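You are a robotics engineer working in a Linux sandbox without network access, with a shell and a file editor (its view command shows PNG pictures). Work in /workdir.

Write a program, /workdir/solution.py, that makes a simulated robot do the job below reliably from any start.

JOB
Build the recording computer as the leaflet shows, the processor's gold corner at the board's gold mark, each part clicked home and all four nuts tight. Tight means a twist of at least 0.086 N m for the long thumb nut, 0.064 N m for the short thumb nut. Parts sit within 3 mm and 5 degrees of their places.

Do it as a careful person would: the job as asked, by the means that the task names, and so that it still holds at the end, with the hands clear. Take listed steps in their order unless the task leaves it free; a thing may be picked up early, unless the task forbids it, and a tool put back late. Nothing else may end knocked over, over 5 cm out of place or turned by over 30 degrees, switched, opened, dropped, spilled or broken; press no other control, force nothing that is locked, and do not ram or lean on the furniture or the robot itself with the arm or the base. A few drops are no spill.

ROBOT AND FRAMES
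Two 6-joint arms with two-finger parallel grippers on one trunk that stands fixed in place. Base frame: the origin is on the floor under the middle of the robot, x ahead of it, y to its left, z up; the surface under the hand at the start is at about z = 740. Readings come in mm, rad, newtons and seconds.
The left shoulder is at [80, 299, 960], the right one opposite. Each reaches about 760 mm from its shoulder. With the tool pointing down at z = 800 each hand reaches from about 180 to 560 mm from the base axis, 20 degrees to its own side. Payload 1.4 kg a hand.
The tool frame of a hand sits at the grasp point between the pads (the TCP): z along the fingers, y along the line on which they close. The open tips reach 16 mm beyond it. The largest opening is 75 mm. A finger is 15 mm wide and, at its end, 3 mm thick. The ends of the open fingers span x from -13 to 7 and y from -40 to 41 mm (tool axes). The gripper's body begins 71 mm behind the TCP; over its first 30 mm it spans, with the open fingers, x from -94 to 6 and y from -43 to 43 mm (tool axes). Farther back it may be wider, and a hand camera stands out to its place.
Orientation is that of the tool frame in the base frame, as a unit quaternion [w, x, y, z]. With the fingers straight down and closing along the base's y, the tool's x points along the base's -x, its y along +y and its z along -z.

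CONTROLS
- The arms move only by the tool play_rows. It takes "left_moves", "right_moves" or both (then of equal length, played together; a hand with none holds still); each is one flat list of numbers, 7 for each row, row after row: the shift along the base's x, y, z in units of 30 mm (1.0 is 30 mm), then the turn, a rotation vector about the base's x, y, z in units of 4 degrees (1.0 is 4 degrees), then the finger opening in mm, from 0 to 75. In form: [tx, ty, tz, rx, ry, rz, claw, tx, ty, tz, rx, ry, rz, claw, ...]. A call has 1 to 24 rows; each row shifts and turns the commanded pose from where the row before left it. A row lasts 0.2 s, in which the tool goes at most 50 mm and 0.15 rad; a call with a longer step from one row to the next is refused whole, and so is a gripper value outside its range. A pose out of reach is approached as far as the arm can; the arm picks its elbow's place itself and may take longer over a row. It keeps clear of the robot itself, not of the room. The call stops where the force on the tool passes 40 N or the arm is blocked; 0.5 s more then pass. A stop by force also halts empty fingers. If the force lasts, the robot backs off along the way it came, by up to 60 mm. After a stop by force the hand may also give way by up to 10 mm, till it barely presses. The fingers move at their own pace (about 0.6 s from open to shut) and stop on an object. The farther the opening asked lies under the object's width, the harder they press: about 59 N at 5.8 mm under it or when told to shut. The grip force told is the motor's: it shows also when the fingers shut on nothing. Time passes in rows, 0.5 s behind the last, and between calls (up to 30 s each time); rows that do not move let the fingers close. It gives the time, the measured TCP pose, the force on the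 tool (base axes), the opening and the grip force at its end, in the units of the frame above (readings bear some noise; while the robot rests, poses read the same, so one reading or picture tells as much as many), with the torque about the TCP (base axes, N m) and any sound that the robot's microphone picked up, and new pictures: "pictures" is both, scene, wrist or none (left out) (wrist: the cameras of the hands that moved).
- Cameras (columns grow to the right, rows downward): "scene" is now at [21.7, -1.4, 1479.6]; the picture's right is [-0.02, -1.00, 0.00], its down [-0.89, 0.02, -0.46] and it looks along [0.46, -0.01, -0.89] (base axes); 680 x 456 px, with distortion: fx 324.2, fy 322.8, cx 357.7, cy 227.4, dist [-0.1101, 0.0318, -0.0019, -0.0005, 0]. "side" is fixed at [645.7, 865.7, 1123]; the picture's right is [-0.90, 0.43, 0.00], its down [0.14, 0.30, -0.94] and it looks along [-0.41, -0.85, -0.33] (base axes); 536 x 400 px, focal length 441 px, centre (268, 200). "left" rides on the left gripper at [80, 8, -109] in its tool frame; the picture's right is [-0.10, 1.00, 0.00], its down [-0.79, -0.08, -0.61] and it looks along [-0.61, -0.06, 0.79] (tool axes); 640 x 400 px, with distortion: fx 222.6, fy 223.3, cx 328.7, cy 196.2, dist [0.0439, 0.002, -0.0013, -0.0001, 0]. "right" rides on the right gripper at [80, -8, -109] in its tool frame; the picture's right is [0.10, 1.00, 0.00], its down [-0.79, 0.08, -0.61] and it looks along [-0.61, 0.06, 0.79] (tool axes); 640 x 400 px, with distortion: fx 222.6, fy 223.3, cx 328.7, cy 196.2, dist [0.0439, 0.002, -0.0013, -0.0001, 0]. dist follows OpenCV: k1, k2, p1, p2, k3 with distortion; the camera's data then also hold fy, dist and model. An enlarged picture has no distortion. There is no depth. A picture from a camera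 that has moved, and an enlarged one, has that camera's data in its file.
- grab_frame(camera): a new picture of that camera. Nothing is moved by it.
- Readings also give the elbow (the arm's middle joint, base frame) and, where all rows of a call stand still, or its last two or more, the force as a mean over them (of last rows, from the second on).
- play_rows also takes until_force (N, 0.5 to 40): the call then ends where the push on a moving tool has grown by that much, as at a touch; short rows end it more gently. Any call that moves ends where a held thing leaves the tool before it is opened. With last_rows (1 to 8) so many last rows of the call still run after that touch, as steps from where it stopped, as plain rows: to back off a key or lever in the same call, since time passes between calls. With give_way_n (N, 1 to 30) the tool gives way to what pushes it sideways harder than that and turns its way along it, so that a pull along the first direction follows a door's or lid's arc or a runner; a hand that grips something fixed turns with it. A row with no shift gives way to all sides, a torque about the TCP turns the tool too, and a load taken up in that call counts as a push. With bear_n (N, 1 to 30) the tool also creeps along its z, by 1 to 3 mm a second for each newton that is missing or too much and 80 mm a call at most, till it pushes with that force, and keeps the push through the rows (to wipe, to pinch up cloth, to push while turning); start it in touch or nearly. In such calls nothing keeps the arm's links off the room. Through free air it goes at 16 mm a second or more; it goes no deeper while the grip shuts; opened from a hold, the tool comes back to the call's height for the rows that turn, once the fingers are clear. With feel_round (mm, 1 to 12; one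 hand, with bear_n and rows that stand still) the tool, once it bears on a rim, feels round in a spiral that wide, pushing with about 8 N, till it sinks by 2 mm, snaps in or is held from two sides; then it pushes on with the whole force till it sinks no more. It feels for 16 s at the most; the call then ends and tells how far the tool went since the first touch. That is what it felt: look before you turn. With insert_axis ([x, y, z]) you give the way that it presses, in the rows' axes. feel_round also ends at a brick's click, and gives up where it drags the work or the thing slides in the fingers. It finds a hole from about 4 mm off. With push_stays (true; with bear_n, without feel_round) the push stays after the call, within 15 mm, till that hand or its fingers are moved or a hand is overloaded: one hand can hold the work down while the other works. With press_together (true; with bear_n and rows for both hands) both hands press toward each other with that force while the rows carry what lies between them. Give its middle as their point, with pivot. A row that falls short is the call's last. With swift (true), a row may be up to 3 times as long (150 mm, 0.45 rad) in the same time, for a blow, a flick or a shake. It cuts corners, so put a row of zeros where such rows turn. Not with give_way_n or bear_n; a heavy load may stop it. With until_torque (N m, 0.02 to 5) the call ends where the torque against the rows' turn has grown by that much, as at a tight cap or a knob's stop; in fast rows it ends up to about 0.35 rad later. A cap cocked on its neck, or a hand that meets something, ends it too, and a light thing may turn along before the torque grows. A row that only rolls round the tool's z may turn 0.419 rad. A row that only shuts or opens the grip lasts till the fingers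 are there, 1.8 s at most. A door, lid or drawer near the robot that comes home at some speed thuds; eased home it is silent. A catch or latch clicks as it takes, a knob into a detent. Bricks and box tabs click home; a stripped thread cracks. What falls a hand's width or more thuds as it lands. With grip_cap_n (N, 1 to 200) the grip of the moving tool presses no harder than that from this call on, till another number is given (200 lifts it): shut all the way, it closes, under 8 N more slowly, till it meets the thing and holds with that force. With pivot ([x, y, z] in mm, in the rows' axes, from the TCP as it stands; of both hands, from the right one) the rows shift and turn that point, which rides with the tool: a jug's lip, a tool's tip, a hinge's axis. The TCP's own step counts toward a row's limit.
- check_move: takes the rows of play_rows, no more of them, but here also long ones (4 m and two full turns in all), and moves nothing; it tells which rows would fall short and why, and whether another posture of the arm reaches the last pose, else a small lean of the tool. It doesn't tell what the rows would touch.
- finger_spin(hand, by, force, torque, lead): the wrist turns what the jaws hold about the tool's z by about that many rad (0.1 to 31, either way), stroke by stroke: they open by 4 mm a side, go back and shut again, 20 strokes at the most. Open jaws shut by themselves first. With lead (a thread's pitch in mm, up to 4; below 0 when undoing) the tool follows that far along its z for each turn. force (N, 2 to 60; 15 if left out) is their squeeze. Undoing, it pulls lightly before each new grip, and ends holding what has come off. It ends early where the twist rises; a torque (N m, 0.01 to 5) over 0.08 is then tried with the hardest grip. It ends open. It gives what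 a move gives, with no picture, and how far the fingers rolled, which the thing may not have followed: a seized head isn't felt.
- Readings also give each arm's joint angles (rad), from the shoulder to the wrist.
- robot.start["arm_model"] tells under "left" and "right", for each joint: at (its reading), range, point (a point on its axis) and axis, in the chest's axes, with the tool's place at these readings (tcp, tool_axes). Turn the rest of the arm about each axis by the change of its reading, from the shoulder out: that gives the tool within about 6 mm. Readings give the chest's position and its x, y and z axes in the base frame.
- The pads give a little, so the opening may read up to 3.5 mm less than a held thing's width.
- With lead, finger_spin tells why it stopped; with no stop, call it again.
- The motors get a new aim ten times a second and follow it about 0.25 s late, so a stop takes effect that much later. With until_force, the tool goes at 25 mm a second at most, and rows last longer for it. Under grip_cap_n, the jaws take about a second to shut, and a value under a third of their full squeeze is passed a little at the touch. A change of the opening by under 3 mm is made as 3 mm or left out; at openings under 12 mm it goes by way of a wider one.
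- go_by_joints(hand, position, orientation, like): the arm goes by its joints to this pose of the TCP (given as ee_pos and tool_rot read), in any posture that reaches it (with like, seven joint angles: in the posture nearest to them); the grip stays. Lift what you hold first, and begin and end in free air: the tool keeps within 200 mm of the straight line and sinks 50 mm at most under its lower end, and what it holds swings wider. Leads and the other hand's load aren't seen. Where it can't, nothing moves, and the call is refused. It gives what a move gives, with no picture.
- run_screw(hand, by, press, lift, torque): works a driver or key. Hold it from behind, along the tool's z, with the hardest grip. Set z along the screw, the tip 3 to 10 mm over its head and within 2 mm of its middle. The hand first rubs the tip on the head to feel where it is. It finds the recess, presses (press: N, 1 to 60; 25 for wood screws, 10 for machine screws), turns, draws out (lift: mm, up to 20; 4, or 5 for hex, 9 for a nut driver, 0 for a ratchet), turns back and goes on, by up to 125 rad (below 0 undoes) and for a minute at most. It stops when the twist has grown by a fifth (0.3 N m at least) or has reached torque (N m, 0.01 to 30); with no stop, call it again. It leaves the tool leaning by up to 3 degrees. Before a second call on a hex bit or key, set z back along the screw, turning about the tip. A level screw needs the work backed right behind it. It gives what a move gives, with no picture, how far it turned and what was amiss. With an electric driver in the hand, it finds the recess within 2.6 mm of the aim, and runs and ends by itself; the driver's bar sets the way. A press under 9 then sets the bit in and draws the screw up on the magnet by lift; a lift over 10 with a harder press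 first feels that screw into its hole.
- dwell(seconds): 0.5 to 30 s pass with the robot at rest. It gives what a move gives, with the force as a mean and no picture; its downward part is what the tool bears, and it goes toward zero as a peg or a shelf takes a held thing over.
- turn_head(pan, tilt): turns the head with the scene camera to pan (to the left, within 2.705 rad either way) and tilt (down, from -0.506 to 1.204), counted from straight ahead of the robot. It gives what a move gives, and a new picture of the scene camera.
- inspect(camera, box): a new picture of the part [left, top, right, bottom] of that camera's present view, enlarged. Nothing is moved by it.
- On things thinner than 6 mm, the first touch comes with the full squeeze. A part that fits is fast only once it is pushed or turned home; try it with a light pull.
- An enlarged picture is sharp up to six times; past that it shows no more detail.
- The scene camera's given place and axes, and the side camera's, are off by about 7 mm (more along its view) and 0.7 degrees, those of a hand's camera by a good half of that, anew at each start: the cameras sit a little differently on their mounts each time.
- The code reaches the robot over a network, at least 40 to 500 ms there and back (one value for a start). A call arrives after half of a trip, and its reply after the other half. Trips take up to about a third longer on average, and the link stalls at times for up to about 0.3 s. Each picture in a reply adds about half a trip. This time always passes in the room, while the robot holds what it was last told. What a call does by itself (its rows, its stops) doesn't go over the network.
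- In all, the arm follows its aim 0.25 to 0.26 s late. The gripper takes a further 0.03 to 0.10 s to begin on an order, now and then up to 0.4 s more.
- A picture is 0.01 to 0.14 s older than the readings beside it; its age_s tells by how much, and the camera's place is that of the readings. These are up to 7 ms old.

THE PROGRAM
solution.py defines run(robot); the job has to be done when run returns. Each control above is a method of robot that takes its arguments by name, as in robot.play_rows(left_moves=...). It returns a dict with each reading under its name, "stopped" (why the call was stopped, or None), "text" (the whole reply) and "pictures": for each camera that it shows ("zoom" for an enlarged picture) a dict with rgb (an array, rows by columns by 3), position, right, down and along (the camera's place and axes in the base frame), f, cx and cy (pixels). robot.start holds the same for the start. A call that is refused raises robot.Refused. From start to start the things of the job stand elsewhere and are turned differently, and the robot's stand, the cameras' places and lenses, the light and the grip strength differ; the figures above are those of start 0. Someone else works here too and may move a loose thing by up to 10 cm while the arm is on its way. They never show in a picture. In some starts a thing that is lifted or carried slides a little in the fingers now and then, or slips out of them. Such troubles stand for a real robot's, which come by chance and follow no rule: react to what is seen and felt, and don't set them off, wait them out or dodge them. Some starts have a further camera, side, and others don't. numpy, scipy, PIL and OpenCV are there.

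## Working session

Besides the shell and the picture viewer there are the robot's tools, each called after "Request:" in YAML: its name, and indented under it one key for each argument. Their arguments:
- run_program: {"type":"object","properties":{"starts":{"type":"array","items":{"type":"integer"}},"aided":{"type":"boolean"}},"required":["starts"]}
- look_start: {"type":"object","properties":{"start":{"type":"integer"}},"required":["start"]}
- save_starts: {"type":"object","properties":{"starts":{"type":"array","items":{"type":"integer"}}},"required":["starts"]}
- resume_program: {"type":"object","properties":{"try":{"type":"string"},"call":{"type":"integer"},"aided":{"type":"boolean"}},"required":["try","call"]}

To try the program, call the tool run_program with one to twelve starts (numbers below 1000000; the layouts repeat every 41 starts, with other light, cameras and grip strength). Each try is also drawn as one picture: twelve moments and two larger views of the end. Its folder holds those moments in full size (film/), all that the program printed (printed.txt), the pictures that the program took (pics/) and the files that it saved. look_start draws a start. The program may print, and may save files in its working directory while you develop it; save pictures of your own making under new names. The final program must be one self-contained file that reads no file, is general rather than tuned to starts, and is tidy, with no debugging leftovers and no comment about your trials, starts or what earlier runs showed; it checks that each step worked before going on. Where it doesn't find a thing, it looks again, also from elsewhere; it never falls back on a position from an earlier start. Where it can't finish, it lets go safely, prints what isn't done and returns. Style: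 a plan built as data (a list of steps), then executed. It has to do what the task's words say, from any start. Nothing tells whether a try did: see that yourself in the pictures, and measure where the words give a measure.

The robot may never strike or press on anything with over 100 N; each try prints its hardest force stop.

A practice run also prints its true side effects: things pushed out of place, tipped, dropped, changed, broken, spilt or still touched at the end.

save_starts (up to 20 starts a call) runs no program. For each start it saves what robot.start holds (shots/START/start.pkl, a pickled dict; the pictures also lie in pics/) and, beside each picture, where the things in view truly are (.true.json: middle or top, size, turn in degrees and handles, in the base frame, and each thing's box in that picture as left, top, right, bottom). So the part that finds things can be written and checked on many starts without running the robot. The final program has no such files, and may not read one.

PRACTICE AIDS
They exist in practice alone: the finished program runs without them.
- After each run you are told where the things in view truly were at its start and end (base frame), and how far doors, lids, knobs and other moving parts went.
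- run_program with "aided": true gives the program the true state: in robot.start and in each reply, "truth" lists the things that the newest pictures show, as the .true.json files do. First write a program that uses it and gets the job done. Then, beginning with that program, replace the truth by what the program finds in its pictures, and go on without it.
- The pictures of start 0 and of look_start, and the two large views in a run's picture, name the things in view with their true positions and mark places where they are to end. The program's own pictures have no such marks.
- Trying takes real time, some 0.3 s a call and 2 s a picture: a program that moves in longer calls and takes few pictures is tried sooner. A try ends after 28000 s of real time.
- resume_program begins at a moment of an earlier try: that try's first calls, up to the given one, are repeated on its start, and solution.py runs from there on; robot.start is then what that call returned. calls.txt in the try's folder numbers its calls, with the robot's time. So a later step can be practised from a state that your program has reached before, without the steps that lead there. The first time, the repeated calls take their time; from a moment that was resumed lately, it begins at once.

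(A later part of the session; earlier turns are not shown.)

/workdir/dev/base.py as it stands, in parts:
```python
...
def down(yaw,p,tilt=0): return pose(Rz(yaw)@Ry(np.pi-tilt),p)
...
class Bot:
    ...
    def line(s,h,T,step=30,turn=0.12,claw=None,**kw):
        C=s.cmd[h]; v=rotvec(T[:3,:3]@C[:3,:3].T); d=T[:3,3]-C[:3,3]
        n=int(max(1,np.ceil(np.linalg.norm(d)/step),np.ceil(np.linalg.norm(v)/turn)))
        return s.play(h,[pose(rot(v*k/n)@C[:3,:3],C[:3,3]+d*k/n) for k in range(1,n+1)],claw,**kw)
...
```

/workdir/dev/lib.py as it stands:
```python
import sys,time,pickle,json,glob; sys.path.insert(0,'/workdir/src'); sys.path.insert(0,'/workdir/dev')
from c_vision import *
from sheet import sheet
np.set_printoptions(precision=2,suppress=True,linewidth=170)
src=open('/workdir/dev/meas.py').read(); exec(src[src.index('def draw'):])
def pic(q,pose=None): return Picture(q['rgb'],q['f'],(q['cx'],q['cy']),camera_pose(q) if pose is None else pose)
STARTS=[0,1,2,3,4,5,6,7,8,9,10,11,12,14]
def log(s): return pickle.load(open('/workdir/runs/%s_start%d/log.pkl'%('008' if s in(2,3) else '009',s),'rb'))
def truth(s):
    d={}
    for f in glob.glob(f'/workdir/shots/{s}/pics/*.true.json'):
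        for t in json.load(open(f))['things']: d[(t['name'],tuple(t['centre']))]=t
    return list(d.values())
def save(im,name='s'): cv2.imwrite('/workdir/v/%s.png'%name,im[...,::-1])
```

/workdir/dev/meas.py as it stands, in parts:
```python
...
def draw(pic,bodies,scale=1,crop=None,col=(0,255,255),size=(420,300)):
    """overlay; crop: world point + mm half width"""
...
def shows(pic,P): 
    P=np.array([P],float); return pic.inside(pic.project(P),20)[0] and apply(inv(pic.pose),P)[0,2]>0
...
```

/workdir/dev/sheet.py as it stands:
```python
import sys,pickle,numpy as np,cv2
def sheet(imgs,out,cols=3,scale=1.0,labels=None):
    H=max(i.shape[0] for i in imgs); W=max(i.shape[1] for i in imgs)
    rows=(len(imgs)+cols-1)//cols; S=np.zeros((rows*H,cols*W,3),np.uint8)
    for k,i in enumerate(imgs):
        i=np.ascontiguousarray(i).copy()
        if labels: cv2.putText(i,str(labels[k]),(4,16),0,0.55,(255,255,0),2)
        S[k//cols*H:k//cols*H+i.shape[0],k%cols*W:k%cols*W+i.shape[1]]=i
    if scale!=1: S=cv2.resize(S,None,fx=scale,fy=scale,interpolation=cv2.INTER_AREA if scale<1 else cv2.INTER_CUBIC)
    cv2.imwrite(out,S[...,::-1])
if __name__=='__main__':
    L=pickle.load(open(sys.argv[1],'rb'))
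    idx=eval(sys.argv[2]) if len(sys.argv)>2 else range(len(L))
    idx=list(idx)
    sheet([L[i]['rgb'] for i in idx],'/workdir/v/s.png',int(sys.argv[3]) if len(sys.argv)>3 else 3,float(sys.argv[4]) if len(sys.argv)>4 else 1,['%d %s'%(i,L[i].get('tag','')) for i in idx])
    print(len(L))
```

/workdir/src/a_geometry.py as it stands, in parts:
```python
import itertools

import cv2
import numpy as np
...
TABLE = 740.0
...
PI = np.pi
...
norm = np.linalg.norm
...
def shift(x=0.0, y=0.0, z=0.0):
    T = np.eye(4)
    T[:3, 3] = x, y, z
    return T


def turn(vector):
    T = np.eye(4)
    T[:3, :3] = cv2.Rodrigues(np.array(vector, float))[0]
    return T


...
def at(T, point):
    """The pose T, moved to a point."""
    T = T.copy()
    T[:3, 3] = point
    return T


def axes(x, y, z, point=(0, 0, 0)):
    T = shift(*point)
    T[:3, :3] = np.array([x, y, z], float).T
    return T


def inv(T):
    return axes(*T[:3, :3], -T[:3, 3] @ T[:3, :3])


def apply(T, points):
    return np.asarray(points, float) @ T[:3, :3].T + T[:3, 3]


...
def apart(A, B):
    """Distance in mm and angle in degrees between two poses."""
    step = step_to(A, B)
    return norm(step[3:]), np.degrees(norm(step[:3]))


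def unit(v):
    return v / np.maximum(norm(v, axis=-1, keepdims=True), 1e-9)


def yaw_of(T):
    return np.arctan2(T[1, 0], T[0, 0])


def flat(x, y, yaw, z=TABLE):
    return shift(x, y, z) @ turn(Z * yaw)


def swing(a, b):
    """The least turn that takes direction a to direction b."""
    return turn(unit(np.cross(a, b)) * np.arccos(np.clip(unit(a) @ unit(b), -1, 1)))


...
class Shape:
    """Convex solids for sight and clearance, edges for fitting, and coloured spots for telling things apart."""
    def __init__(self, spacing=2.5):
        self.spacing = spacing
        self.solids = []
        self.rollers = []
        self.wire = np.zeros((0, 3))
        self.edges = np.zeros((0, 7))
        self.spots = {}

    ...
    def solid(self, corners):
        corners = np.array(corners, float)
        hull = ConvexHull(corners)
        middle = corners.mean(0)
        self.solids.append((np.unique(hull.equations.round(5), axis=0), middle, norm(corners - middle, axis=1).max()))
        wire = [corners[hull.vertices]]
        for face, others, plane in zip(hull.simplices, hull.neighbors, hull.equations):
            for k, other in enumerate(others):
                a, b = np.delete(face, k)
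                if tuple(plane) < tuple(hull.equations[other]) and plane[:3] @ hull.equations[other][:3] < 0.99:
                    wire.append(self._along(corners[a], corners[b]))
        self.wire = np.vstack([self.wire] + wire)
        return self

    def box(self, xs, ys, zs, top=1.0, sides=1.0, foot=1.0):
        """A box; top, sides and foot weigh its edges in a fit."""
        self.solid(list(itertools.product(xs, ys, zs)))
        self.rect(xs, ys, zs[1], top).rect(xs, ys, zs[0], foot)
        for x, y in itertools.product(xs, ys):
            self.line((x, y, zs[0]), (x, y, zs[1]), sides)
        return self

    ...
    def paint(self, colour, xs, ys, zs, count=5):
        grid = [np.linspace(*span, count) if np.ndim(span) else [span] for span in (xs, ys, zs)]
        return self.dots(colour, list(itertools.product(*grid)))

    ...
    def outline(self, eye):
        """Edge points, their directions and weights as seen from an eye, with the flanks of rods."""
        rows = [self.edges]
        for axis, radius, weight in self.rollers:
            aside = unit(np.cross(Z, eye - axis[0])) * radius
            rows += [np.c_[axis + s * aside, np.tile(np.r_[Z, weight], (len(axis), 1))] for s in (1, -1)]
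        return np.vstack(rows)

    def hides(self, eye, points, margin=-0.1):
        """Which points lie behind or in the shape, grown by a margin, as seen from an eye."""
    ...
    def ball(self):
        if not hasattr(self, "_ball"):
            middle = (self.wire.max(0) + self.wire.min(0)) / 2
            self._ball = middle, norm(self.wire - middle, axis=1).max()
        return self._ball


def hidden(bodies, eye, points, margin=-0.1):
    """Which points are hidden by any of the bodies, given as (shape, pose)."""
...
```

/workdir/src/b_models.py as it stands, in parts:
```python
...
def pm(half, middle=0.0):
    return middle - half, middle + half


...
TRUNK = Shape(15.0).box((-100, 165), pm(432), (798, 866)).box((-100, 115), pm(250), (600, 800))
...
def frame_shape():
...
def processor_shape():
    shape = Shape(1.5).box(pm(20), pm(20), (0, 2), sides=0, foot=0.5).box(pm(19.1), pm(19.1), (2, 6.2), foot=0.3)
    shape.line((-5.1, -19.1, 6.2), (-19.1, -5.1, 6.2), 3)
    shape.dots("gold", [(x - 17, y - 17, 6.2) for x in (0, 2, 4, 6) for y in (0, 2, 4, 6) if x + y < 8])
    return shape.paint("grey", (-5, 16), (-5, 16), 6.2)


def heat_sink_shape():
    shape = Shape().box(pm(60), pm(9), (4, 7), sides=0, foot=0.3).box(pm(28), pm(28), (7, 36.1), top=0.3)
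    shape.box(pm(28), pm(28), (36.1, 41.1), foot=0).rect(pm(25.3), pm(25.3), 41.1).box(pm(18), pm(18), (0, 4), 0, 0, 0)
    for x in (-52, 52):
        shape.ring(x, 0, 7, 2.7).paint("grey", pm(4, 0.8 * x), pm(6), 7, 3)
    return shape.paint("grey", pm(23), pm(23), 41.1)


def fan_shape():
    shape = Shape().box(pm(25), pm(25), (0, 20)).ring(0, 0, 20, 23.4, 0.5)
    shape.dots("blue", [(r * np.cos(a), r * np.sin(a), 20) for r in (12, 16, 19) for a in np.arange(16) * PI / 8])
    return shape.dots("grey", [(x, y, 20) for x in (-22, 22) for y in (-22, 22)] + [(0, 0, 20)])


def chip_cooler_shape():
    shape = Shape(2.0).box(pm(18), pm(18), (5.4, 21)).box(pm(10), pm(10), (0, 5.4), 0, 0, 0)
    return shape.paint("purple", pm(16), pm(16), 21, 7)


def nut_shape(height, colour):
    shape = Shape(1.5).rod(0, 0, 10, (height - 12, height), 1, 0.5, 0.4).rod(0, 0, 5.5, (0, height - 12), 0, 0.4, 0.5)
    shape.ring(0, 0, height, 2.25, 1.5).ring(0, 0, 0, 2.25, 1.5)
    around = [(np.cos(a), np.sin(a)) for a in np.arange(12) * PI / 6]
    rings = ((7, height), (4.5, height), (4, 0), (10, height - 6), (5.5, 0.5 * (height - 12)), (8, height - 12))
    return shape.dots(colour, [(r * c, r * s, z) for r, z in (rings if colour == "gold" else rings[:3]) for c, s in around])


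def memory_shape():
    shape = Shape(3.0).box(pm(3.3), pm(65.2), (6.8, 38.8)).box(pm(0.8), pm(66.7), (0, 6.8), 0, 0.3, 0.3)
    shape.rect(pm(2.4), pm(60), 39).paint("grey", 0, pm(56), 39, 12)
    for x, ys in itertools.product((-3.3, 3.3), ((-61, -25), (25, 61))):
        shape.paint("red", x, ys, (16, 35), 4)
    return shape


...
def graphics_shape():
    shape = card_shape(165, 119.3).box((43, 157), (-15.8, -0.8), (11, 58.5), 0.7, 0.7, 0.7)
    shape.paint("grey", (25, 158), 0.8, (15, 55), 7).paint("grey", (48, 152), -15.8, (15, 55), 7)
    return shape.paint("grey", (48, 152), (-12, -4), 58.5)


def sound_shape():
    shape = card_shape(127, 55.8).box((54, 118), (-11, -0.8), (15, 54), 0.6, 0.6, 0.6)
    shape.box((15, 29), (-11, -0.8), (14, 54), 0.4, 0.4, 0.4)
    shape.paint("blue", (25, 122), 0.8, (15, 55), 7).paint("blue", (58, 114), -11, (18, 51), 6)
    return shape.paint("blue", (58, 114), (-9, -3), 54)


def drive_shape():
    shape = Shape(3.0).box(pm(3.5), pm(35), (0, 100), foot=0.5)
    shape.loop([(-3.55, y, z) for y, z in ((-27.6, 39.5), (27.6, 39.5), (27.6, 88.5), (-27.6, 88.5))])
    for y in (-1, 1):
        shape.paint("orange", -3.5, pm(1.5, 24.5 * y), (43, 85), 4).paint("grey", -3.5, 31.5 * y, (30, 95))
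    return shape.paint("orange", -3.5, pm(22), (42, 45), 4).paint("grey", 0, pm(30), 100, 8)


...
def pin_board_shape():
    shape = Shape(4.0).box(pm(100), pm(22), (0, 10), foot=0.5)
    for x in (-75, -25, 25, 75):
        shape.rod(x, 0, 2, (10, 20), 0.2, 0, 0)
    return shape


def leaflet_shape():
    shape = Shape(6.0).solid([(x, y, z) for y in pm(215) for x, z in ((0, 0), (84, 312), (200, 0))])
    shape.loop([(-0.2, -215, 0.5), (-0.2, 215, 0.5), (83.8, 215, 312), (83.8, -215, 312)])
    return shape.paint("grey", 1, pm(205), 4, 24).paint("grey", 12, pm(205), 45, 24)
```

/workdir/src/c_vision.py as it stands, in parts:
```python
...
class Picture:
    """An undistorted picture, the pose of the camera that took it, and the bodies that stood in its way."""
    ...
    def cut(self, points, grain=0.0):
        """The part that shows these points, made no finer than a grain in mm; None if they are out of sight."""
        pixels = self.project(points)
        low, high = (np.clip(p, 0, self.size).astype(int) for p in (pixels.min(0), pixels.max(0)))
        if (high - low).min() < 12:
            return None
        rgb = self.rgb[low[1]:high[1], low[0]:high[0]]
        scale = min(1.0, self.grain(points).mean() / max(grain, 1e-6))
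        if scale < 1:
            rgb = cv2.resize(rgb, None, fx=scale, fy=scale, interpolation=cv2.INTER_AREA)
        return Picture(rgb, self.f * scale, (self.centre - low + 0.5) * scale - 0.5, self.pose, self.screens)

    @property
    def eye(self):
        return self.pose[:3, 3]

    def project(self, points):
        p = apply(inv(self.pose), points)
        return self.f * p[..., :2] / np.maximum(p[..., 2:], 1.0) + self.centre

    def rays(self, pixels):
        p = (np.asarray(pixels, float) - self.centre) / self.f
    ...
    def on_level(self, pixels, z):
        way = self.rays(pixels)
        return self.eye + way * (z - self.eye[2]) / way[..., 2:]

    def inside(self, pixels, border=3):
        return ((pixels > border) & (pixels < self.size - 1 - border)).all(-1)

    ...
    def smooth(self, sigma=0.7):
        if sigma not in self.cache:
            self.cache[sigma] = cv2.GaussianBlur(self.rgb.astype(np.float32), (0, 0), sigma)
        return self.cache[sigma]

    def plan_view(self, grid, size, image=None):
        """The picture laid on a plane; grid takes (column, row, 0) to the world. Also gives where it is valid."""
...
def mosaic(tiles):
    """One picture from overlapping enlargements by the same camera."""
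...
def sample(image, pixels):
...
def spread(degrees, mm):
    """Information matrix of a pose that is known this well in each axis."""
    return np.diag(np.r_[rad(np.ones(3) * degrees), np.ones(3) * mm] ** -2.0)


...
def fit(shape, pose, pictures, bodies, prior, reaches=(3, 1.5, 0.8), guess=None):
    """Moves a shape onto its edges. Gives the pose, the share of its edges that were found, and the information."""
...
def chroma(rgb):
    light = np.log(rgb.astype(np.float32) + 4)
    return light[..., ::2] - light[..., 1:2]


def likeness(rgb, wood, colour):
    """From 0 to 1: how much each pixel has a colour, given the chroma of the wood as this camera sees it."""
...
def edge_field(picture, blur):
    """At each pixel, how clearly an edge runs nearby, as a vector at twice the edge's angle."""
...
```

View /workdir/v/s.png

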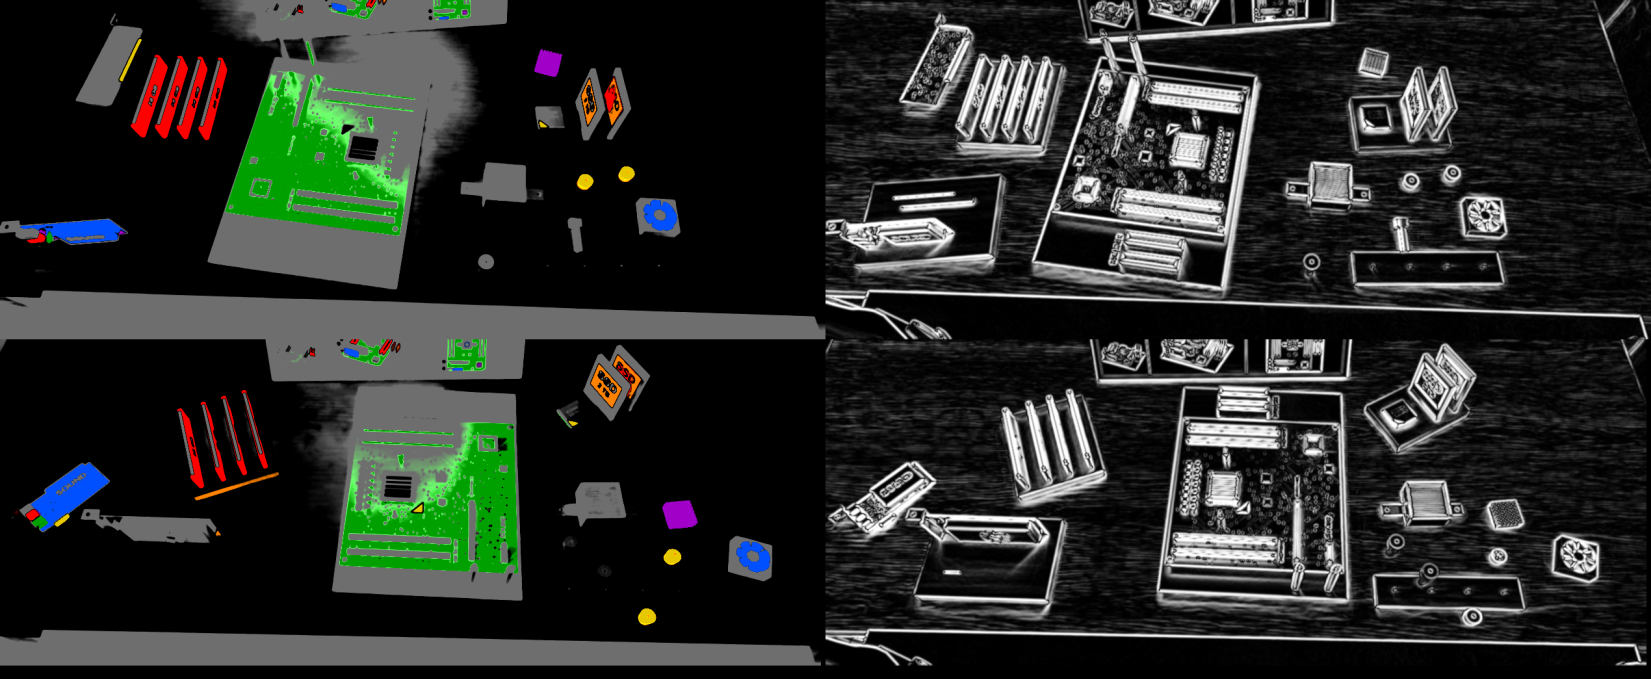

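```bash
cd /workdir; python3 - <<'E'
s=open('src/c_vision.py').read()
s=s.replace('''    @property
    def eye(self):''','''    def from_above(self, xs, ys, z, cell):
        """The picture as it would be with the camera turned straight down, showing a rectangle at height z."""
        size = int((xs[1] - xs[0]) / cell), int((ys[1] - ys[0]) / cell)
        part = self.cut(np.array(list(itertools.product(xs, ys, [z]))), 0.7 * cell)
        if part is None:
            return None
        laid, valid = part.plan_view(shift(xs[0], ys[1], z) @ np.diag([cell, -cell, 1, 1]), size)
        centre = (self.eye[0] - xs[0]) / cell, (ys[1] - self.eye[1]) / cell
        view = Picture(laid, (self.eye[2] - z) / cell, centre, axes(X, -Y, -Z, self.eye), self.screens)
        view.valid = cv2.erode(valid, np.ones((5, 5)))
        return view

    def free_of(self, bodies, margin=0):
        """A mask of the pixels where none of the bodies shows."""
        mask = np.zeros(self.size[::-1], np.uint8)
        for shape, T in bodies:
            for corners in shape.corners:
                points = apply(T, corners)
                if apply(inv(self.pose), points)[:, 2].min() > 5:
                    cv2.fillConvexPoly(mask, cv2.convexHull(self.project(points).astype(np.int32)), 1)
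        return 1 - cv2.dilate(mask, np.ones((2 * margin + 1,) * 2))

    @property
    def eye(self):''')
s+='''

def hunt(picture, wood, shape, poses, radius, cell, bodies):
    """Slides the shape, in each of the poses, over the table by up to a radius. Gives (score, pose), best first."""
    middle, size = shape.ball()
    x, y, z = apply(poses[0], middle)
    half = int(size * norm(picture.eye - (x, y, z)) / (picture.eye[2] - z) / cell) + 3
    reach = (half + 0.5) * cell + radius
    view = picture.from_above(pm(reach, x), pm(reach, y), z, cell)
    if view is None:
        return []
    layers = np.dstack([edge_field(view, 1.0)] + [likeness(view.smooth(), wood, colour) for colour in shape.spots])
    layers = (layers * (view.valid * view.free_of(bodies + view.screens))[..., None]).astype(np.float32)
    corner = view.project([x, y, z]) - half
    found = []
    for pose in poses:
        stamp = np.zeros((2 * half + 1, 2 * half + 1, layers.shape[2]), np.float32)

        def mark(points, layer, values):
            u, v = np.clip(np.round(view.project(points) - corner), 0, 2 * half).astype(int).T
            np.add.at(stamp, (v, u, layer), values)

        eye = apply(inv(pose), view.eye)
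        rows = shape.outline(eye)
        rows = rows[~shape.hides(eye, rows[:, :3])]
        points = apply(pose, rows[:, :3])
        along = unit(view.project(points + rows[:, 3:6] @ pose[:3, :3].T) - view.project(points))
        weights = rows[:, 6] / rows[:, 6].sum()
        mark(points, 0, weights * (along[:, 0] ** 2 - along[:, 1] ** 2))
        mark(points, 1, weights * 2 * along[:, 0] * along[:, 1])
        for layer, spots in enumerate(shape.spots.values(), 2):
            spots = spots[~shape.hides(eye, spots)]
            mark(apply(pose, spots), layer, 0.5 / len(shape.spots) / max(len(spots), 1))
        _, score, _, place = cv2.minMaxLoc(cv2.matchTemplate(layers, stamp, cv2.TM_CCORR))
        found.append((score, shift(*(place - corner) * [cell, -cell]) @ pose))
    return sorted(found, key=lambda entry: -entry[0])


def colour_share(picture, wood, shape, pose, bodies):
    """How well the picture shows the shape's colours where they should be."""
    shares = []
    for colour, spots in shape.spots.items():
        points = apply(pose, spots)
        points = points[picture.inside(picture.project(points))]
        points = points[~hidden([(shape, pose)] + bodies + picture.screens, picture.eye, points)]
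        if len(points) > 2:
            shares.append(likeness(sample(picture.smooth(), picture.project(points)), wood, colour).mean())
    return np.mean(shares) if shares else 0.5
'''
open('src/c_vision.py','w').write(s)
s=open('src/a_geometry.py').read()
s=s.replace("        self.solids = []\n","        self.solids = []\n        self.corners = []\n").replace("        wire = [corners[hull.vertices]]\n","        self.corners.append(corners)\n        wire = [corners[hull.vertices]]\n")
open('src/a_geometry.py','w').write(s)
s=open('src/b_models.py').read()
s+='''

# ---------------------------------------------------------------- kinds of things

@dataclass(eq=False)
class Rest:
    """A way to lie: the side that points down, the height of what bears it, and how far it may stray from both."""
    down: np.ndarray
    height: float = 0.0
    degrees: float = 0.5
    mm: float = 1.0
    rare: bool = False


@dataclass(eq=False)
class Kind:
    name: str
    shape: Shape
    colour: str                 # what gives it away in a picture
    folds: int                  # how many turns about its z leave it the same; 0 if it is round
    rests: list
    pinches: list = ()          # where the pads may take it: closing axis, width, points between the pads

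    def resting(self, rest, yaw):
        """Its pose in that rest, with its middle over the origin."""
        T = turn(Z * yaw) @ (turn(Y * PI) if rest.down[2] > 0.99 else swing(rest.down, -Z))
        x, y, _ = apply(T, self.shape.ball()[0])
        return shift(-x, -y, TABLE + rest.height - apply(T, self.shape.wire)[:, 2].min()) @ T


def block(name, length, width, height):
    return Kind(name, Shape(4.0).box(pm(length / 2), pm(width / 2), (0, height), foot=0.5), "", 2, [Rest(-Z)])


def tumbled(*downs):
    return [Rest(down, 0, 3, 3, True) for down in downs]


def nut_rests(side):
    return [Rest(down, height, degrees, 1) for down, degrees in ((-Z, 0.5), (Z, 0.5), (side, 3)) for height in (0, 10)]


CARD_RESTS = [Rest(-Z, 8, 2)] + [Rest(side * Y, 0, 6, 6) for side in (1, -1)] + [
    Rest(unit(side * Y + lean * Z), 3, 8, 6, True) for side in (1, -1) for lean in (0.3, -0.3)]

FRAME = Kind("frame", frame_shape(), "green", 1, [Rest(-Z, 8.6 + dz, 0.3, 15) for dz in (0, -14, 14)])
LEAFLET = Kind("leaflet", leaflet_shape(), "", 1, [Rest(-Z)])
PIN_BOARD = Kind("pin board", pin_board_shape(), "", 2, [Rest(-Z)])
MEMORY_RACK = block("memory rack", 132, 151, 14)
CARD_RACK = block("card rack", 180, 120, 16)
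STAND = block("stand", 140, 90, 18)
PROCESSOR = Kind("processor", processor_shape(), "gold", 1, [Rest(-Z, 26)] + tumbled(-Z, Z))
HEAT_SINK = Kind("heat sink", heat_sink_shape(), "grey", 2, [Rest(-Z)] + tumbled(Z, Y))
LONG_NUT = Kind("long nut", nut_shape(46, "grey"), "", 0, nut_rests(unit(X - 0.132 * Z)))
FAN = Kind("fan", fan_shape(), "blue", 4, [Rest(-Z)] + tumbled(X))
MEMORY = Kind("memory stick", memory_shape(), "red", 2, [Rest(-Z, 6.5, 3)] + tumbled(X))
CHIP_COOLER = Kind("chip cooler", chip_cooler_shape(), "purple", 4, [Rest(-Z)] + tumbled(X))
GRAPHICS = Kind("graphics card", graphics_shape(), "grey", 1, CARD_RESTS)
SOUND = Kind("sound card", sound_shape(), "blue", 1, CARD_RESTS)
SHORT_NUT = Kind("short nut", nut_shape(17, "gold"), "gold", 0, nut_rests(X))
DRIVE = Kind("drive", drive_shape(), "orange", 1, [Rest(-Z, 5, 2)] + tumbled(X, -X))
'''
open('src/b_models.py','w').write(s)
s=open('src/a_geometry.py').read().replace("import itertools\n","import itertools\nfrom dataclasses import dataclass\n"); open('src/a_geometry.py','w').write(s)
E
cat > src/d_finding.py <<'E'
from c_vision import *

AREA = (150, 770), (-660, 720)


# ---------------------------------------------------------------- finding things in the head's picture

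@dataclass(eq=False)
class Thing:
    kind: Kind
    pose: np.ndarray
    rest: Rest
    score: float = 0.0

    @property
    def body(self):
        return self.kind.shape, self.pose

    @property
    def middle(self):
        return apply(self.pose, self.kind.shape.ball()[0])

    def surround(self, margin):
        """Corners of a box round it."""
        points = apply(self.pose, self.kind.shape.wire)
        return np.array(list(itertools.product(*zip(points.min(0) - margin, points.max(0) + margin))))

    def slack(self, across):
        """How firmly it is taken to stay in its pose during a fit."""
        return spread([self.rest.degrees, self.rest.degrees, 20], [across, across, self.rest.mm])


class Finder:
    """Finds things of known kinds in one picture of the table."""

    def __init__(self, picture, bodies, wood=None):
        self.picture = picture
        self.bodies = list(bodies)
        self.view = picture.from_above(*AREA, TABLE, 2.0)
        self.wood = np.median(chroma(self.view.rgb[75:250:2].swapaxes(0, 1)[::2]), (0, 1)) if wood is None else wood
        if wood is None:
            self.wood = np.median(chroma(self.view.rgb[60:-60, 70:250]), (0, 1))
        field = edge_field(self.view, 0.5)
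        self.corners = cv2.GaussianBlur(norm(field, axis=2), (0, 0), 3) - norm(cv2.GaussianBlur(field, (0, 0), 3), axis=2)

    def seeds(self, kind, count):
        """The likeliest places of a kind, as seen on the table, apart from what is known already."""
        evidence = likeness(self.view.smooth(), self.wood, kind.colour) if kind.colour else 1.0
        if kind.colour in ("", "grey"):
            evidence = evidence * self.corners
        size = kind.shape.ball()[1] / 2.0
        evidence = evidence * self.view.valid * self.view.free_of(self.bodies + self.view.screens, 2)
        evidence = cv2.GaussianBlur(evidence.astype(np.float32), (0, 0), 0.3 * size if kind.colour else 1.5)
        for _ in range(count):
            _, most, _, place = cv2.minMaxLoc(evidence)
            if most < 0.01:
                break
            cv2.circle(evidence, place, int(0.9 * size), 0, -1)
            yield self.view.on_level(np.array(place), TABLE)

    def refine(self, thing, reach):
        """Fits a thing to the picture and scores it."""
        shape, guess = thing.kind.shape, thing.pose
        for grain, reaches in ((reach / 3.5, (reach, reach / 2)), (0, (1.6, 0.9))):
            part = self.picture.cut(thing.surround(2 * reach), grain)
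            if part is None:
                return thing
            thing.pose, share, _ = fit(shape, thing.pose, [part], self.bodies, thing.slack(10), reaches, guess)
        colour = colour_share(part, self.wood, shape, thing.pose, self.bodies)
        thing.score = share * (0.5 + 0.5 * colour if thing.kind.colour else 1.0) - 0.04 * thing.rest.rare
        return thing

    def near(self, kind, seed, radius, rests):
        """The best match of a kind within a radius of a place on the table."""
        middle, size = kind.shape.ball()
        cell = float(np.clip(size / 28, 1.0, 4.0))
        tries = []
        for rest in rests:
            folds = (kind.folds or 1000) if abs(rest.down[2]) > 0.99 else 1
            yaws = np.linspace(0, 2 * PI / folds, int(np.ceil(2.6 * size / cell / folds)), endpoint=False)
            poses = [kind.resting(rest, yaw) for yaw in yaws]
            x, y, _ = self.view.on_level(self.view.project(seed), apply(poses[0], middle)[2])
            found = hunt(self.picture, self.wood, kind.shape, [shift(x, y) @ T for T in poses], radius, cell, self.bodies)
            others = [entry for entry in found if apart(entry[1], found[0][1])[1] > 40]
            tries += [(score, Thing(kind, pose, rest)) for score, pose in found[:1] + others[:1]]
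        tries.sort(key=lambda entry: -entry[0])
        things = [self.refine(thing, 2.2 * cell) for score, thing in tries[:4] if score > 0.7 * tries[0][0]]
        return max(things, key=lambda thing: thing.score, default=None)

    def find(self, kind, seeds=None, radius=None, good=0.55, least=0.3):
        """The best match of a kind, or None. It counts as known from then on."""
        size = kind.shape.ball()[1]
        seeds = list(self.seeds(kind, 4 if kind.colour else 10)) if seeds is None else seeds
        best = None
        for rare, seed in itertools.product((False, True), seeds):
            rests = [rest for rest in kind.rests if rest.rare == rare]
            thing = self.near(kind, seed, radius or 0.5 * size + 14, rests)
            if thing and thing.score > (best.score if best else least):
                best = thing
            if best and best.score > good:
                break
        if best:
            self.bodies.append(best.body)
        return best
E
python3 - <<'E'
s=open('/workdir/src/d_finding.py').read()
s=s.replace('''        self.wood = np.median(chroma(self.view.rgb[75:250:2].swapaxes(0, 1)[::2]), (0, 1)) if wood is None else wood
        if wood is None:
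            self.wood = np.median(chroma(self.view.rgb[60:-60, 70:250]), (0, 1))
''','''        self.wood = np.median(chroma(self.view.rgb[60:-60, 70:250]), (0, 1)) if wood is None else wood
''')
open('/workdir/src/d_finding.py','w').write(s)
E
cat > dev/t_find.py <<'E'
from lib import *
from d_finding import *
cv2.setNumThreads(1)
NAMES={'frame':'open computer frame','fan':'cooling fan','long nut':'long thumb nut','short nut':'short thumb nut'}
ims=[]
for s in eval(sys.argv[1]):
    M=mosaic([pic(q) for q in log(s) if q['tag']=='tile']); tr=truth(s); t0=time.time()
    f=Finder(M,[(TRUNK,np.eye(4))]); fr=f.find(FRAME,good=0.68); B=flat(*fr.pose[:2,3],yaw_of(fr.pose)); M.pose=B@inv(fr.pose)@M.pose; fr.pose=B
    t=[x for x in tr if 'frame' in x['name']][0]; off=np.r_[np.array(t['centre'][:2])-apply(B,[18,0,0])[:2],0]
    out=['%d: frame %.2f %.1fs'%(s,fr.score,time.time()-t0)]; f=Finder(M,[(TRUNK,np.eye(4)),fr.body]); th=[fr]
    for k,seeds,r in [(LEAFLET,[apply(B,[0,0,0])*[1,.5,1]+[350,-50,0]],200)]+[(k,None,None) for k in [MEMORY]*4+[DRIVE]*2+[CHIP_COOLER,SOUND,FAN,PROCESSOR,SHORT_NUT,SHORT_NUT,HEAT_SINK,GRAPHICS,LONG_NUT,LONG_NUT]]:
        t0=time.time(); x=f.find(k,seeds,r)
        if x is None: out.append(k.name+' NONE'); continue
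        th.append(x); c=[t for t in tr if t['name']==NAMES.get(k.name,k.name)]; e=''
        if c:
            t=min(c,key=lambda t:norm(x.middle+off-t['centre'])); d=norm(x.middle+off-t['centre']); tilt=np.degrees(np.arccos(np.clip(x.pose[2,2],-1,1)))
            if d>7 or abs(tilt-t['tilt'])>5: e=' ERR(%.0f,%.0f/%d)'%(d,tilt,t['tilt'])
        out.append('%s %.2f%s%s'%(k.name[:5],x.score,e,' %.0fs'%(time.time()-t0) if time.time()-t0>1.5 else ''))
    print(', '.join(out),flush=True)
    c=M.cut(np.array([[160,-520,740],[160,560,740],[760,620,740],[760,-550,740]]),1.3); ims.append(draw(c,[x.body for x in th]))
sheet(ims[:6],'/workdir/v/s.png',2,1)
E
cd dev; time python3 t_find.py "[0,3,6,9,10,14]"
```

```text
0: frame 0.71 6.4s, leafl 0.54 2s, memor 0.63 ERR(11,2/3), memor 0.31 ERR(247,86/3) 3s, memory stick NONE, memory stick NONE, drive 0.73, drive 0.76 ERR(37,2/0), chip cooler NONE, sound card NONE, fan 0.85, proce 0.70, short 0.87, short 0.88, heat  0.67, graph 0.70 5s, long  0.78 ERR(11,0/0), long  0.74 ERR(11,0/0)
3: frame 0.76 6.9s, leafl 0.33 2s, memor 0.85, memor 0.82, memor 0.76, memor 0.81, drive 0.34 ERR(154,89/0), drive NONE, chip  0.84, sound 0.64 2s, fan 0.84, proce 0.74, short nut NONE, short nut NONE, heat  0.53 ERR(436,97/0) 3s, graph 0.56 ERR(549,99/1), long  0.55 ERR(604,88/0), long  0.59 ERR(563,88/0)
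6: frame 0.73 6.4s, leaflet NONE, memor 0.75, memor 0.84, memor 0.86, memor 0.88, drive 0.73, drive 0.70 ERR(35,2/0), chip  0.89, sound 0.75, fan 0.79, proce 0.34 ERR(686,0/0) 6s, short 0.88, short 0.85, heat  0.74, graph 0.68 5s, long  0.68 ERR(479,85/84), long  0.58 ERR(521,82/0)
9: frame 0.74 7.0s, leaflet NONE, memor 0.88, memor 0.86, memor 0.84, memor 0.75 ERR(8,4/3), drive 0.74, drive 0.76 ERR(36,1/0), chip  0.87, sound 0.67, fan 0.72, proce 0.69 2s, short 0.86, short 0.82, heat  0.74 2s, graph 0.48 ERR(651,84/1) 11s, long  0.59 ERR(489,82/0), long  0.60 ERR(676,90/0)
10: frame 0.78 6.9s, leaflet NONE, memor 0.71, memor 0.67, memor 0.67, memor 0.64, drive NONE, drive NONE, chip  0.94, sound 0.59 2s, fan 0.83, proce 0.40 ERR(681,179/0) 6s, short 0.87, short 0.84, heat  0.51 ERR(389,91/0) 3s, graph 0.73 3s, long  0.60 ERR(485,82/0), long  0.56 ERR(464,86/0)
14: frame 0.66 28.8s, leaflet NONE, memor 0.82, memor 0.74, memor 0.76, memor 0.88, drive 0.71, drive 0.70 ERR(35,1/0), chip  0.89, sound 0.56, fan 0.85, proce 0.42 ERR(770,2/0) 6s, short 0.85, short 0.86 ERR(10,0/0), heat  0.76, graph 0.72, long  0.78 2s, long  0.71 3s
real	3m18.837s
user	3m7.354s
sys	0m0.651s
```

View /workdir/v/s.png

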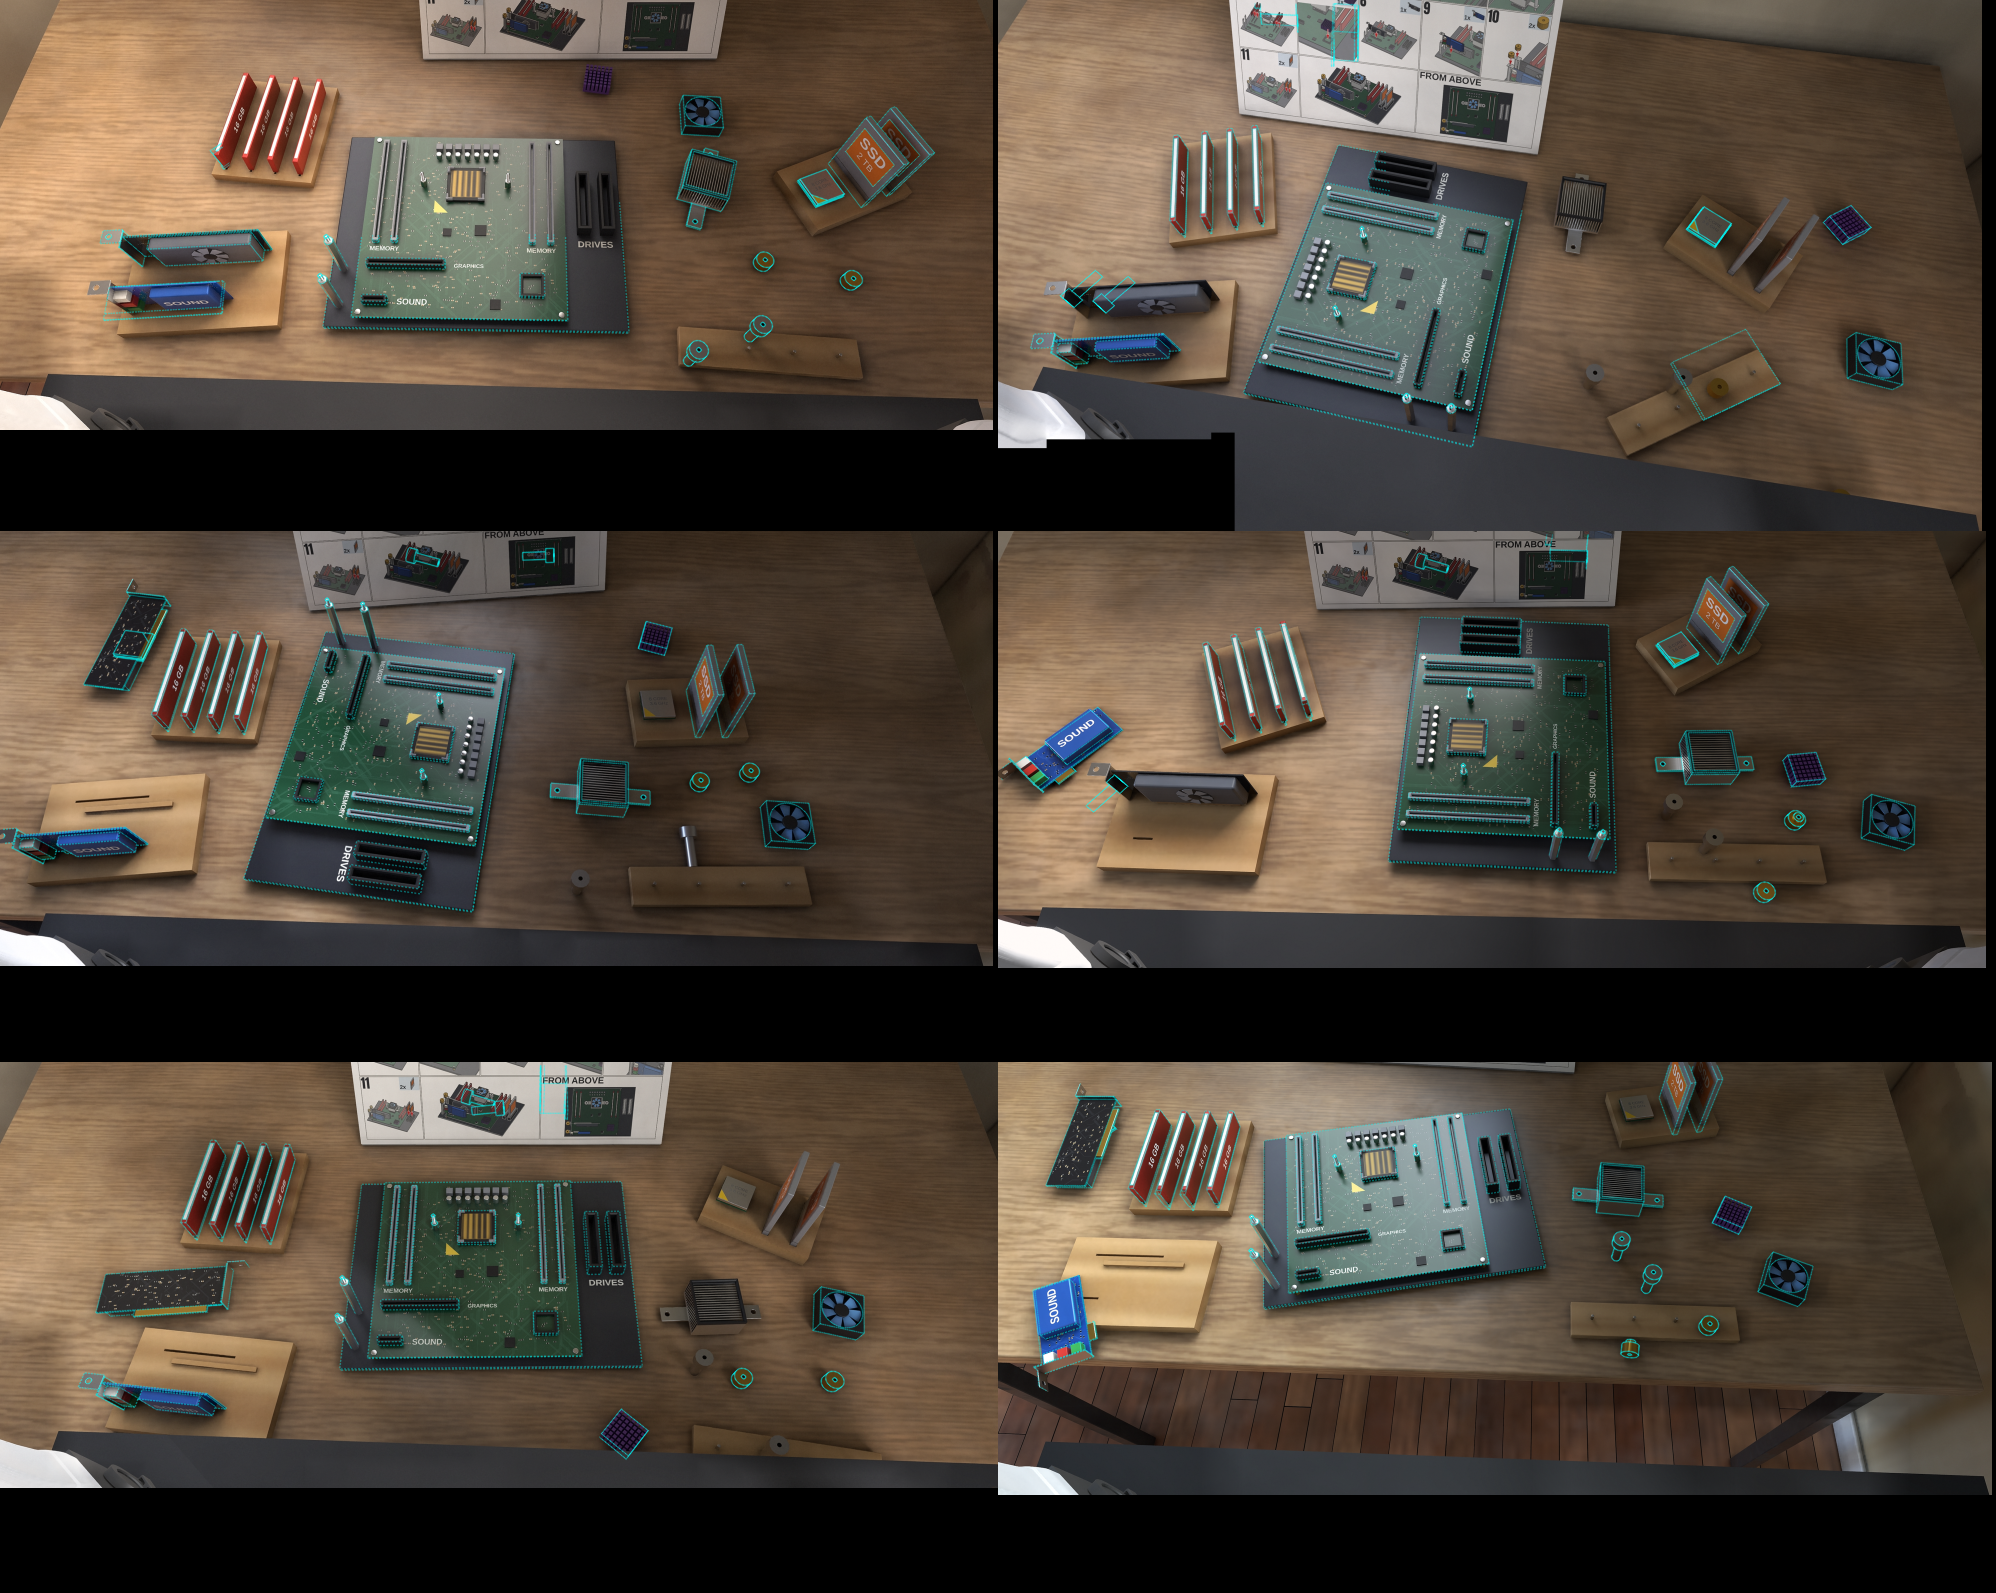

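```bash
cd /workdir; python3 - <<'E'
s=open('src/b_models.py').read()
old=s[s.index("def leaflet_shape"):s.index("# ---------------------------------------------------------------- kinds")]
s=s.replace(old,'''def leaflet_shape(height):
    """The leaflet on its stand, up to a height."""
    lean = 0.27 * height
    shape = Shape(5.0).solid([(x, y, z) for y in pm(215) for x, z in ((0, 0), (lean, height), (2.2 * lean, 0))])
    shape.line((-0.2, -215, 1), (-0.2, 215, 1))
    for y in pm(215):
        shape.line((-0.2, y, 1), (lean - 0.2, y, height), 3)
    return shape.paint("grey", 1.2, pm(208), 5, 40).paint("wood", -8, pm(208), 0, 40)


''')
s=s.replace('LEAFLET = Kind("leaflet", leaflet_shape(), "", 1, [Rest(-Z)])','LEAFLET_FOOT = Kind("leaflet", leaflet_shape(60), "", 1, [Rest(-Z)])\nLEAFLET = Kind("leaflet", leaflet_shape(320), "", 1, [Rest(-Z)])')
s=s.replace('.paint("wood", -8, pm(208), 0, 40)','')
open('src/b_models.py','w').write(s)
s=open('src/c_vision.py').read()
s=s.replace('''        pixels = self.project(points)
        low, high = (np.clip''','''        if apply(inv(self.pose), points)[:, 2].min() < 10:
            return self
        pixels = self.project(points)
        low, high = (np.clip''')
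open('src/c_vision.py','w').write(s)
s=open('src/d_finding.py').read()
old=s[s.index("    def seeds("):s.index("    def refine(")]
s=s.replace(old,'''    def peaks(self, evidence, blur, gap, least, count):
        """Places on the table where the evidence peaks, apart from what is known already."""
        evidence = evidence * self.view.valid * self.view.free_of(self.bodies + self.view.screens, 2)
        evidence = cv2.GaussianBlur(evidence.astype(np.float32), (0, 0), blur / 2)
        places = []
        while len(places) < count and evidence.max() > least:
            place = cv2.minMaxLoc(evidence)[3]
            cv2.circle(evidence, place, int(gap / 2), 0, -1)
            places.append(self.view.on_level(np.array(place), TABLE))
        return places

    def seeds(self, kind):
        """Where to look for a kind: first by its colour, then wherever there are corners."""
        size = kind.shape.ball()[1]
        places = []
        if kind.colour:
            evidence = likeness(self.view.smooth(), self.wood, kind.colour) * (self.corners if kind.colour == "grey" else 1)
            places = self.peaks(evidence, 0.3 * size, 0.9 * size, 0.01, 4)
        return places + self.peaks(self.corners, max(3.0, 0.15 * size), 0.9 * size, 0.04, 3 if places else 12)

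''')
s=s.replace("seeds = list(self.seeds(kind, 4 if kind.colour else 10)) if seeds is None else seeds","seeds = self.seeds(kind) if seeds is None else seeds")
open('src/d_finding.py','w').write(s)
s=open('dev/t_find.py').read()
s=s.replace("(LEAFLET,[apply(B,[0,0,0])*[1,.5,1]+[350,-50,0]],200)","(LEAFLET_FOOT,[np.array([apply(B,[0,0,0])[0]+280,0,TABLE])],220)").replace("[MEMORY]*4+[DRIVE]*2+[CHIP_COOLER,SOUND,FAN,PROCESSOR,SHORT_NUT,SHORT_NUT,HEAT_SINK,GRAPHICS,LONG_NUT,LONG_NUT]","[SOUND]+[MEMORY]*4+[CHIP_COOLER,FAN,GRAPHICS,HEAT_SINK,DRIVE,DRIVE,SHORT_NUT,SHORT_NUT,PROCESSOR,LONG_NUT,LONG_NUT]")
s=s.replace("        th.append(x);","        if k is LEAFLET_FOOT: f.bodies.append((LEAFLET.shape,x.pose))\n        th.append(x);").replace("if d>7 or","if (d>12 and not(k is DRIVE and 32<d<40)) or").replace("sheet(ims[:6],'/workdir/v/s.png',2,1)","sheet(ims[:4],'/workdir/v/%s.png'%sys.argv[2],2,0.9)").replace("f.find(FRAME,good=0.68)","f.find(FRAME,good=0.62)")
open('dev/t_find.py','w').write(s)
E
cd dev; export OPENBLAS_NUM_THREADS=1; time (python3 t_find.py "[0,3,6,10,9,14,1]" s & python3 t_find.py "[2,4,5,7,8,11,12]" t; wait)
```

```text
0: frame 0.71 6.8s, leafl 0.61, sound 0.74, memor 0.81, memor 0.89, memor 0.80, memor 0.90, chip  0.93, fan 0.85, graph 0.70 3s, heat  0.67, drive 0.73, drive 0.76, short 0.87, short 0.88, proce 0.70, long  0.78, long  0.74
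2: frame 0.77 7.0s, leafl 0.65, sound 0.66, memor 0.86, memor 0.85, memor 0.80, memor 0.80, chip  0.89, fan 0.85, graph 0.70 3s, heat  0.81, drive 0.71, drive 0.69, short 0.88, short 0.86, proce 0.81, long  0.79, long  0.75
4: frame 0.67 7.3s, leafl 0.60, sound 0.71, memor 0.72, memor 0.77, memor 0.78, memor 0.77, chip  0.84, fan 0.77, graph 0.75 2s, heat  0.77, drive 0.72, drive 0.71, short 0.87, short 0.86, proce 0.78, long  0.80, long  0.81
3: frame 0.76 7.0s, leafl 0.73, sound 0.64 2s, memor 0.85, memor 0.82, memor 0.76, memor 0.81, chip  0.84, fan 0.84, graph 0.68 3s, heat  0.68, drive 0.34 ERR(154,89/0) 5s, drive 0.70, short 0.41 ERR(216,90/0) 2s, short 0.41 ERR(135,0/0) 4s, proce 0.74, long  0.58 ERR(254,83/0) 2s, long  0.57 ERR(188,87/0) 5s
5: frame 0.76 6.9s, leafl 0.55, sound 0.60, memor 0.79, memor 0.84, memor 0.84, memor 0.81, chip  0.85, fan 0.79, graph 0.73, heat  0.64, drive 0.66 ERR(389,0/0), drive NONE, short 0.80, short 0.84, proce 0.84, long  0.83, long  0.76
6: frame 0.73 7.2s, leafl 0.61, sound 0.75, memor 0.75, memor 0.84, memor 0.86, memor 0.88, chip  0.89, fan 0.79, graph 0.67, heat  0.74, drive 0.73, drive 0.70, short 0.88, short 0.85, proce 0.78, long  0.78, long  0.58 3s
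7: frame 0.73 7.2s, leafl 0.61, sound 0.67, memor 0.85, memor 0.80, memor 0.70, memor 0.69, chip  0.78, fan 0.76, graph 0.71 2s, heat  0.71, drive 0.76, drive 0.73, short 0.84, short 0.76, proce 0.73, long  0.78, long  0.73 2s
8: frame 0.70 6.8s, leafl 0.64, sound 0.68, memor 0.83, memor 0.87, memory stick NONE, memory stick NONE, chip  0.81, fan 0.77, graph 0.69, heat  0.72, drive 0.65, drive 0.63, short 0.85, short 0.82, proce 0.73, long  0.72, long  0.69
10: frame 0.78 6.7s, leafl 0.61, sound 0.59 2s, memor 0.71, memor 0.67, memor 0.67, memor 0.64, chip  0.94, fan 0.83, graph 0.73, heat  0.74, drive NONE, drive NONE, short 0.87, short 0.84, proce 0.85, long  0.73, long  0.83
9: frame 0.74 6.6s, leafl 0.60, sound 0.67, memor 0.88, memor 0.86, memor 0.84, memor 0.75, chip  0.87, fan 0.72, graph 0.75 4s, heat  0.74, drive 0.74, drive 0.76, short 0.86, short 0.82, proce 0.69, long  0.78 2s, long  0.71 ERR(13,0/0) 2s
11: frame 0.69 6.7s, leafl 0.60, sound 0.60 2s, memor 0.86, memor 0.90, memor 0.88, memor 0.84, chip  0.94, fan 0.82, graph 0.72 3s, heat  0.75, drive 0.74, drive 0.71, short 0.87, short 0.40 ERR(146,0/0) 2s, proce 0.81, long  0.76 ERR(12,0/0), long  0.59 ERR(910,86/0) 6s
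14: frame 0.66 7.2s, leafl 0.76, sound 0.56, memor 0.82, memor 0.75, memor 0.76, memor 0.88, chip  0.89, fan 0.85, graph 0.72, heat  0.75, drive 0.72, drive 0.70, short 0.86, short 0.79 ERR(12,91/90), proce 0.80, long  0.78, long  0.71
12: frame 0.74 7.0s, leafl 0.57, sound 0.61, memor 0.76, memor 0.78, memor 0.75, memor 0.74, chip  0.90, fan 0.84, graph 0.70 3s, heat  0.78, drive 0.75, drive 0.75, short 0.84, short 0.44 ERR(102,0/0) 2s, proce 0.78, long  0.75, long  0.69 ERR(687,83/0)
1: frame 0.70 6.9s, leafl 0.59, sound 0.74, memor 0.83, memor 0.83, memor 0.76, memor 0.77, chip  0.80, fan 0.76, graph 0.73, heat  0.54 6s, drive 0.75, drive 0.83, short 0.87 ERR(13,0/0), short 0.86, proce 0.87, long  0.81, long  0.77
real	2m41.544s
user	4m59.887s
sys	0m0.658s
```

```bash
cd /workdir/dev; export OPENBLAS_NUM_THREADS=1; time (python3 t_find.py "[8,10]" s & python3 t_find.py "[11,12]" t; wait) > /dev/null; python3 -c "
import cv2,numpy as np
a,b=cv2.imread('../v/s.png'),cv2.imread('../v/t.png'); w=min(a.shape[1],b.shape[1]); cv2.imwrite('../v/s.png',np.vstack([a[:,:w],b[:,:w]]))"
```

```text
real	0m52.989s
user	1m35.176s
sys	0m0.337s
```

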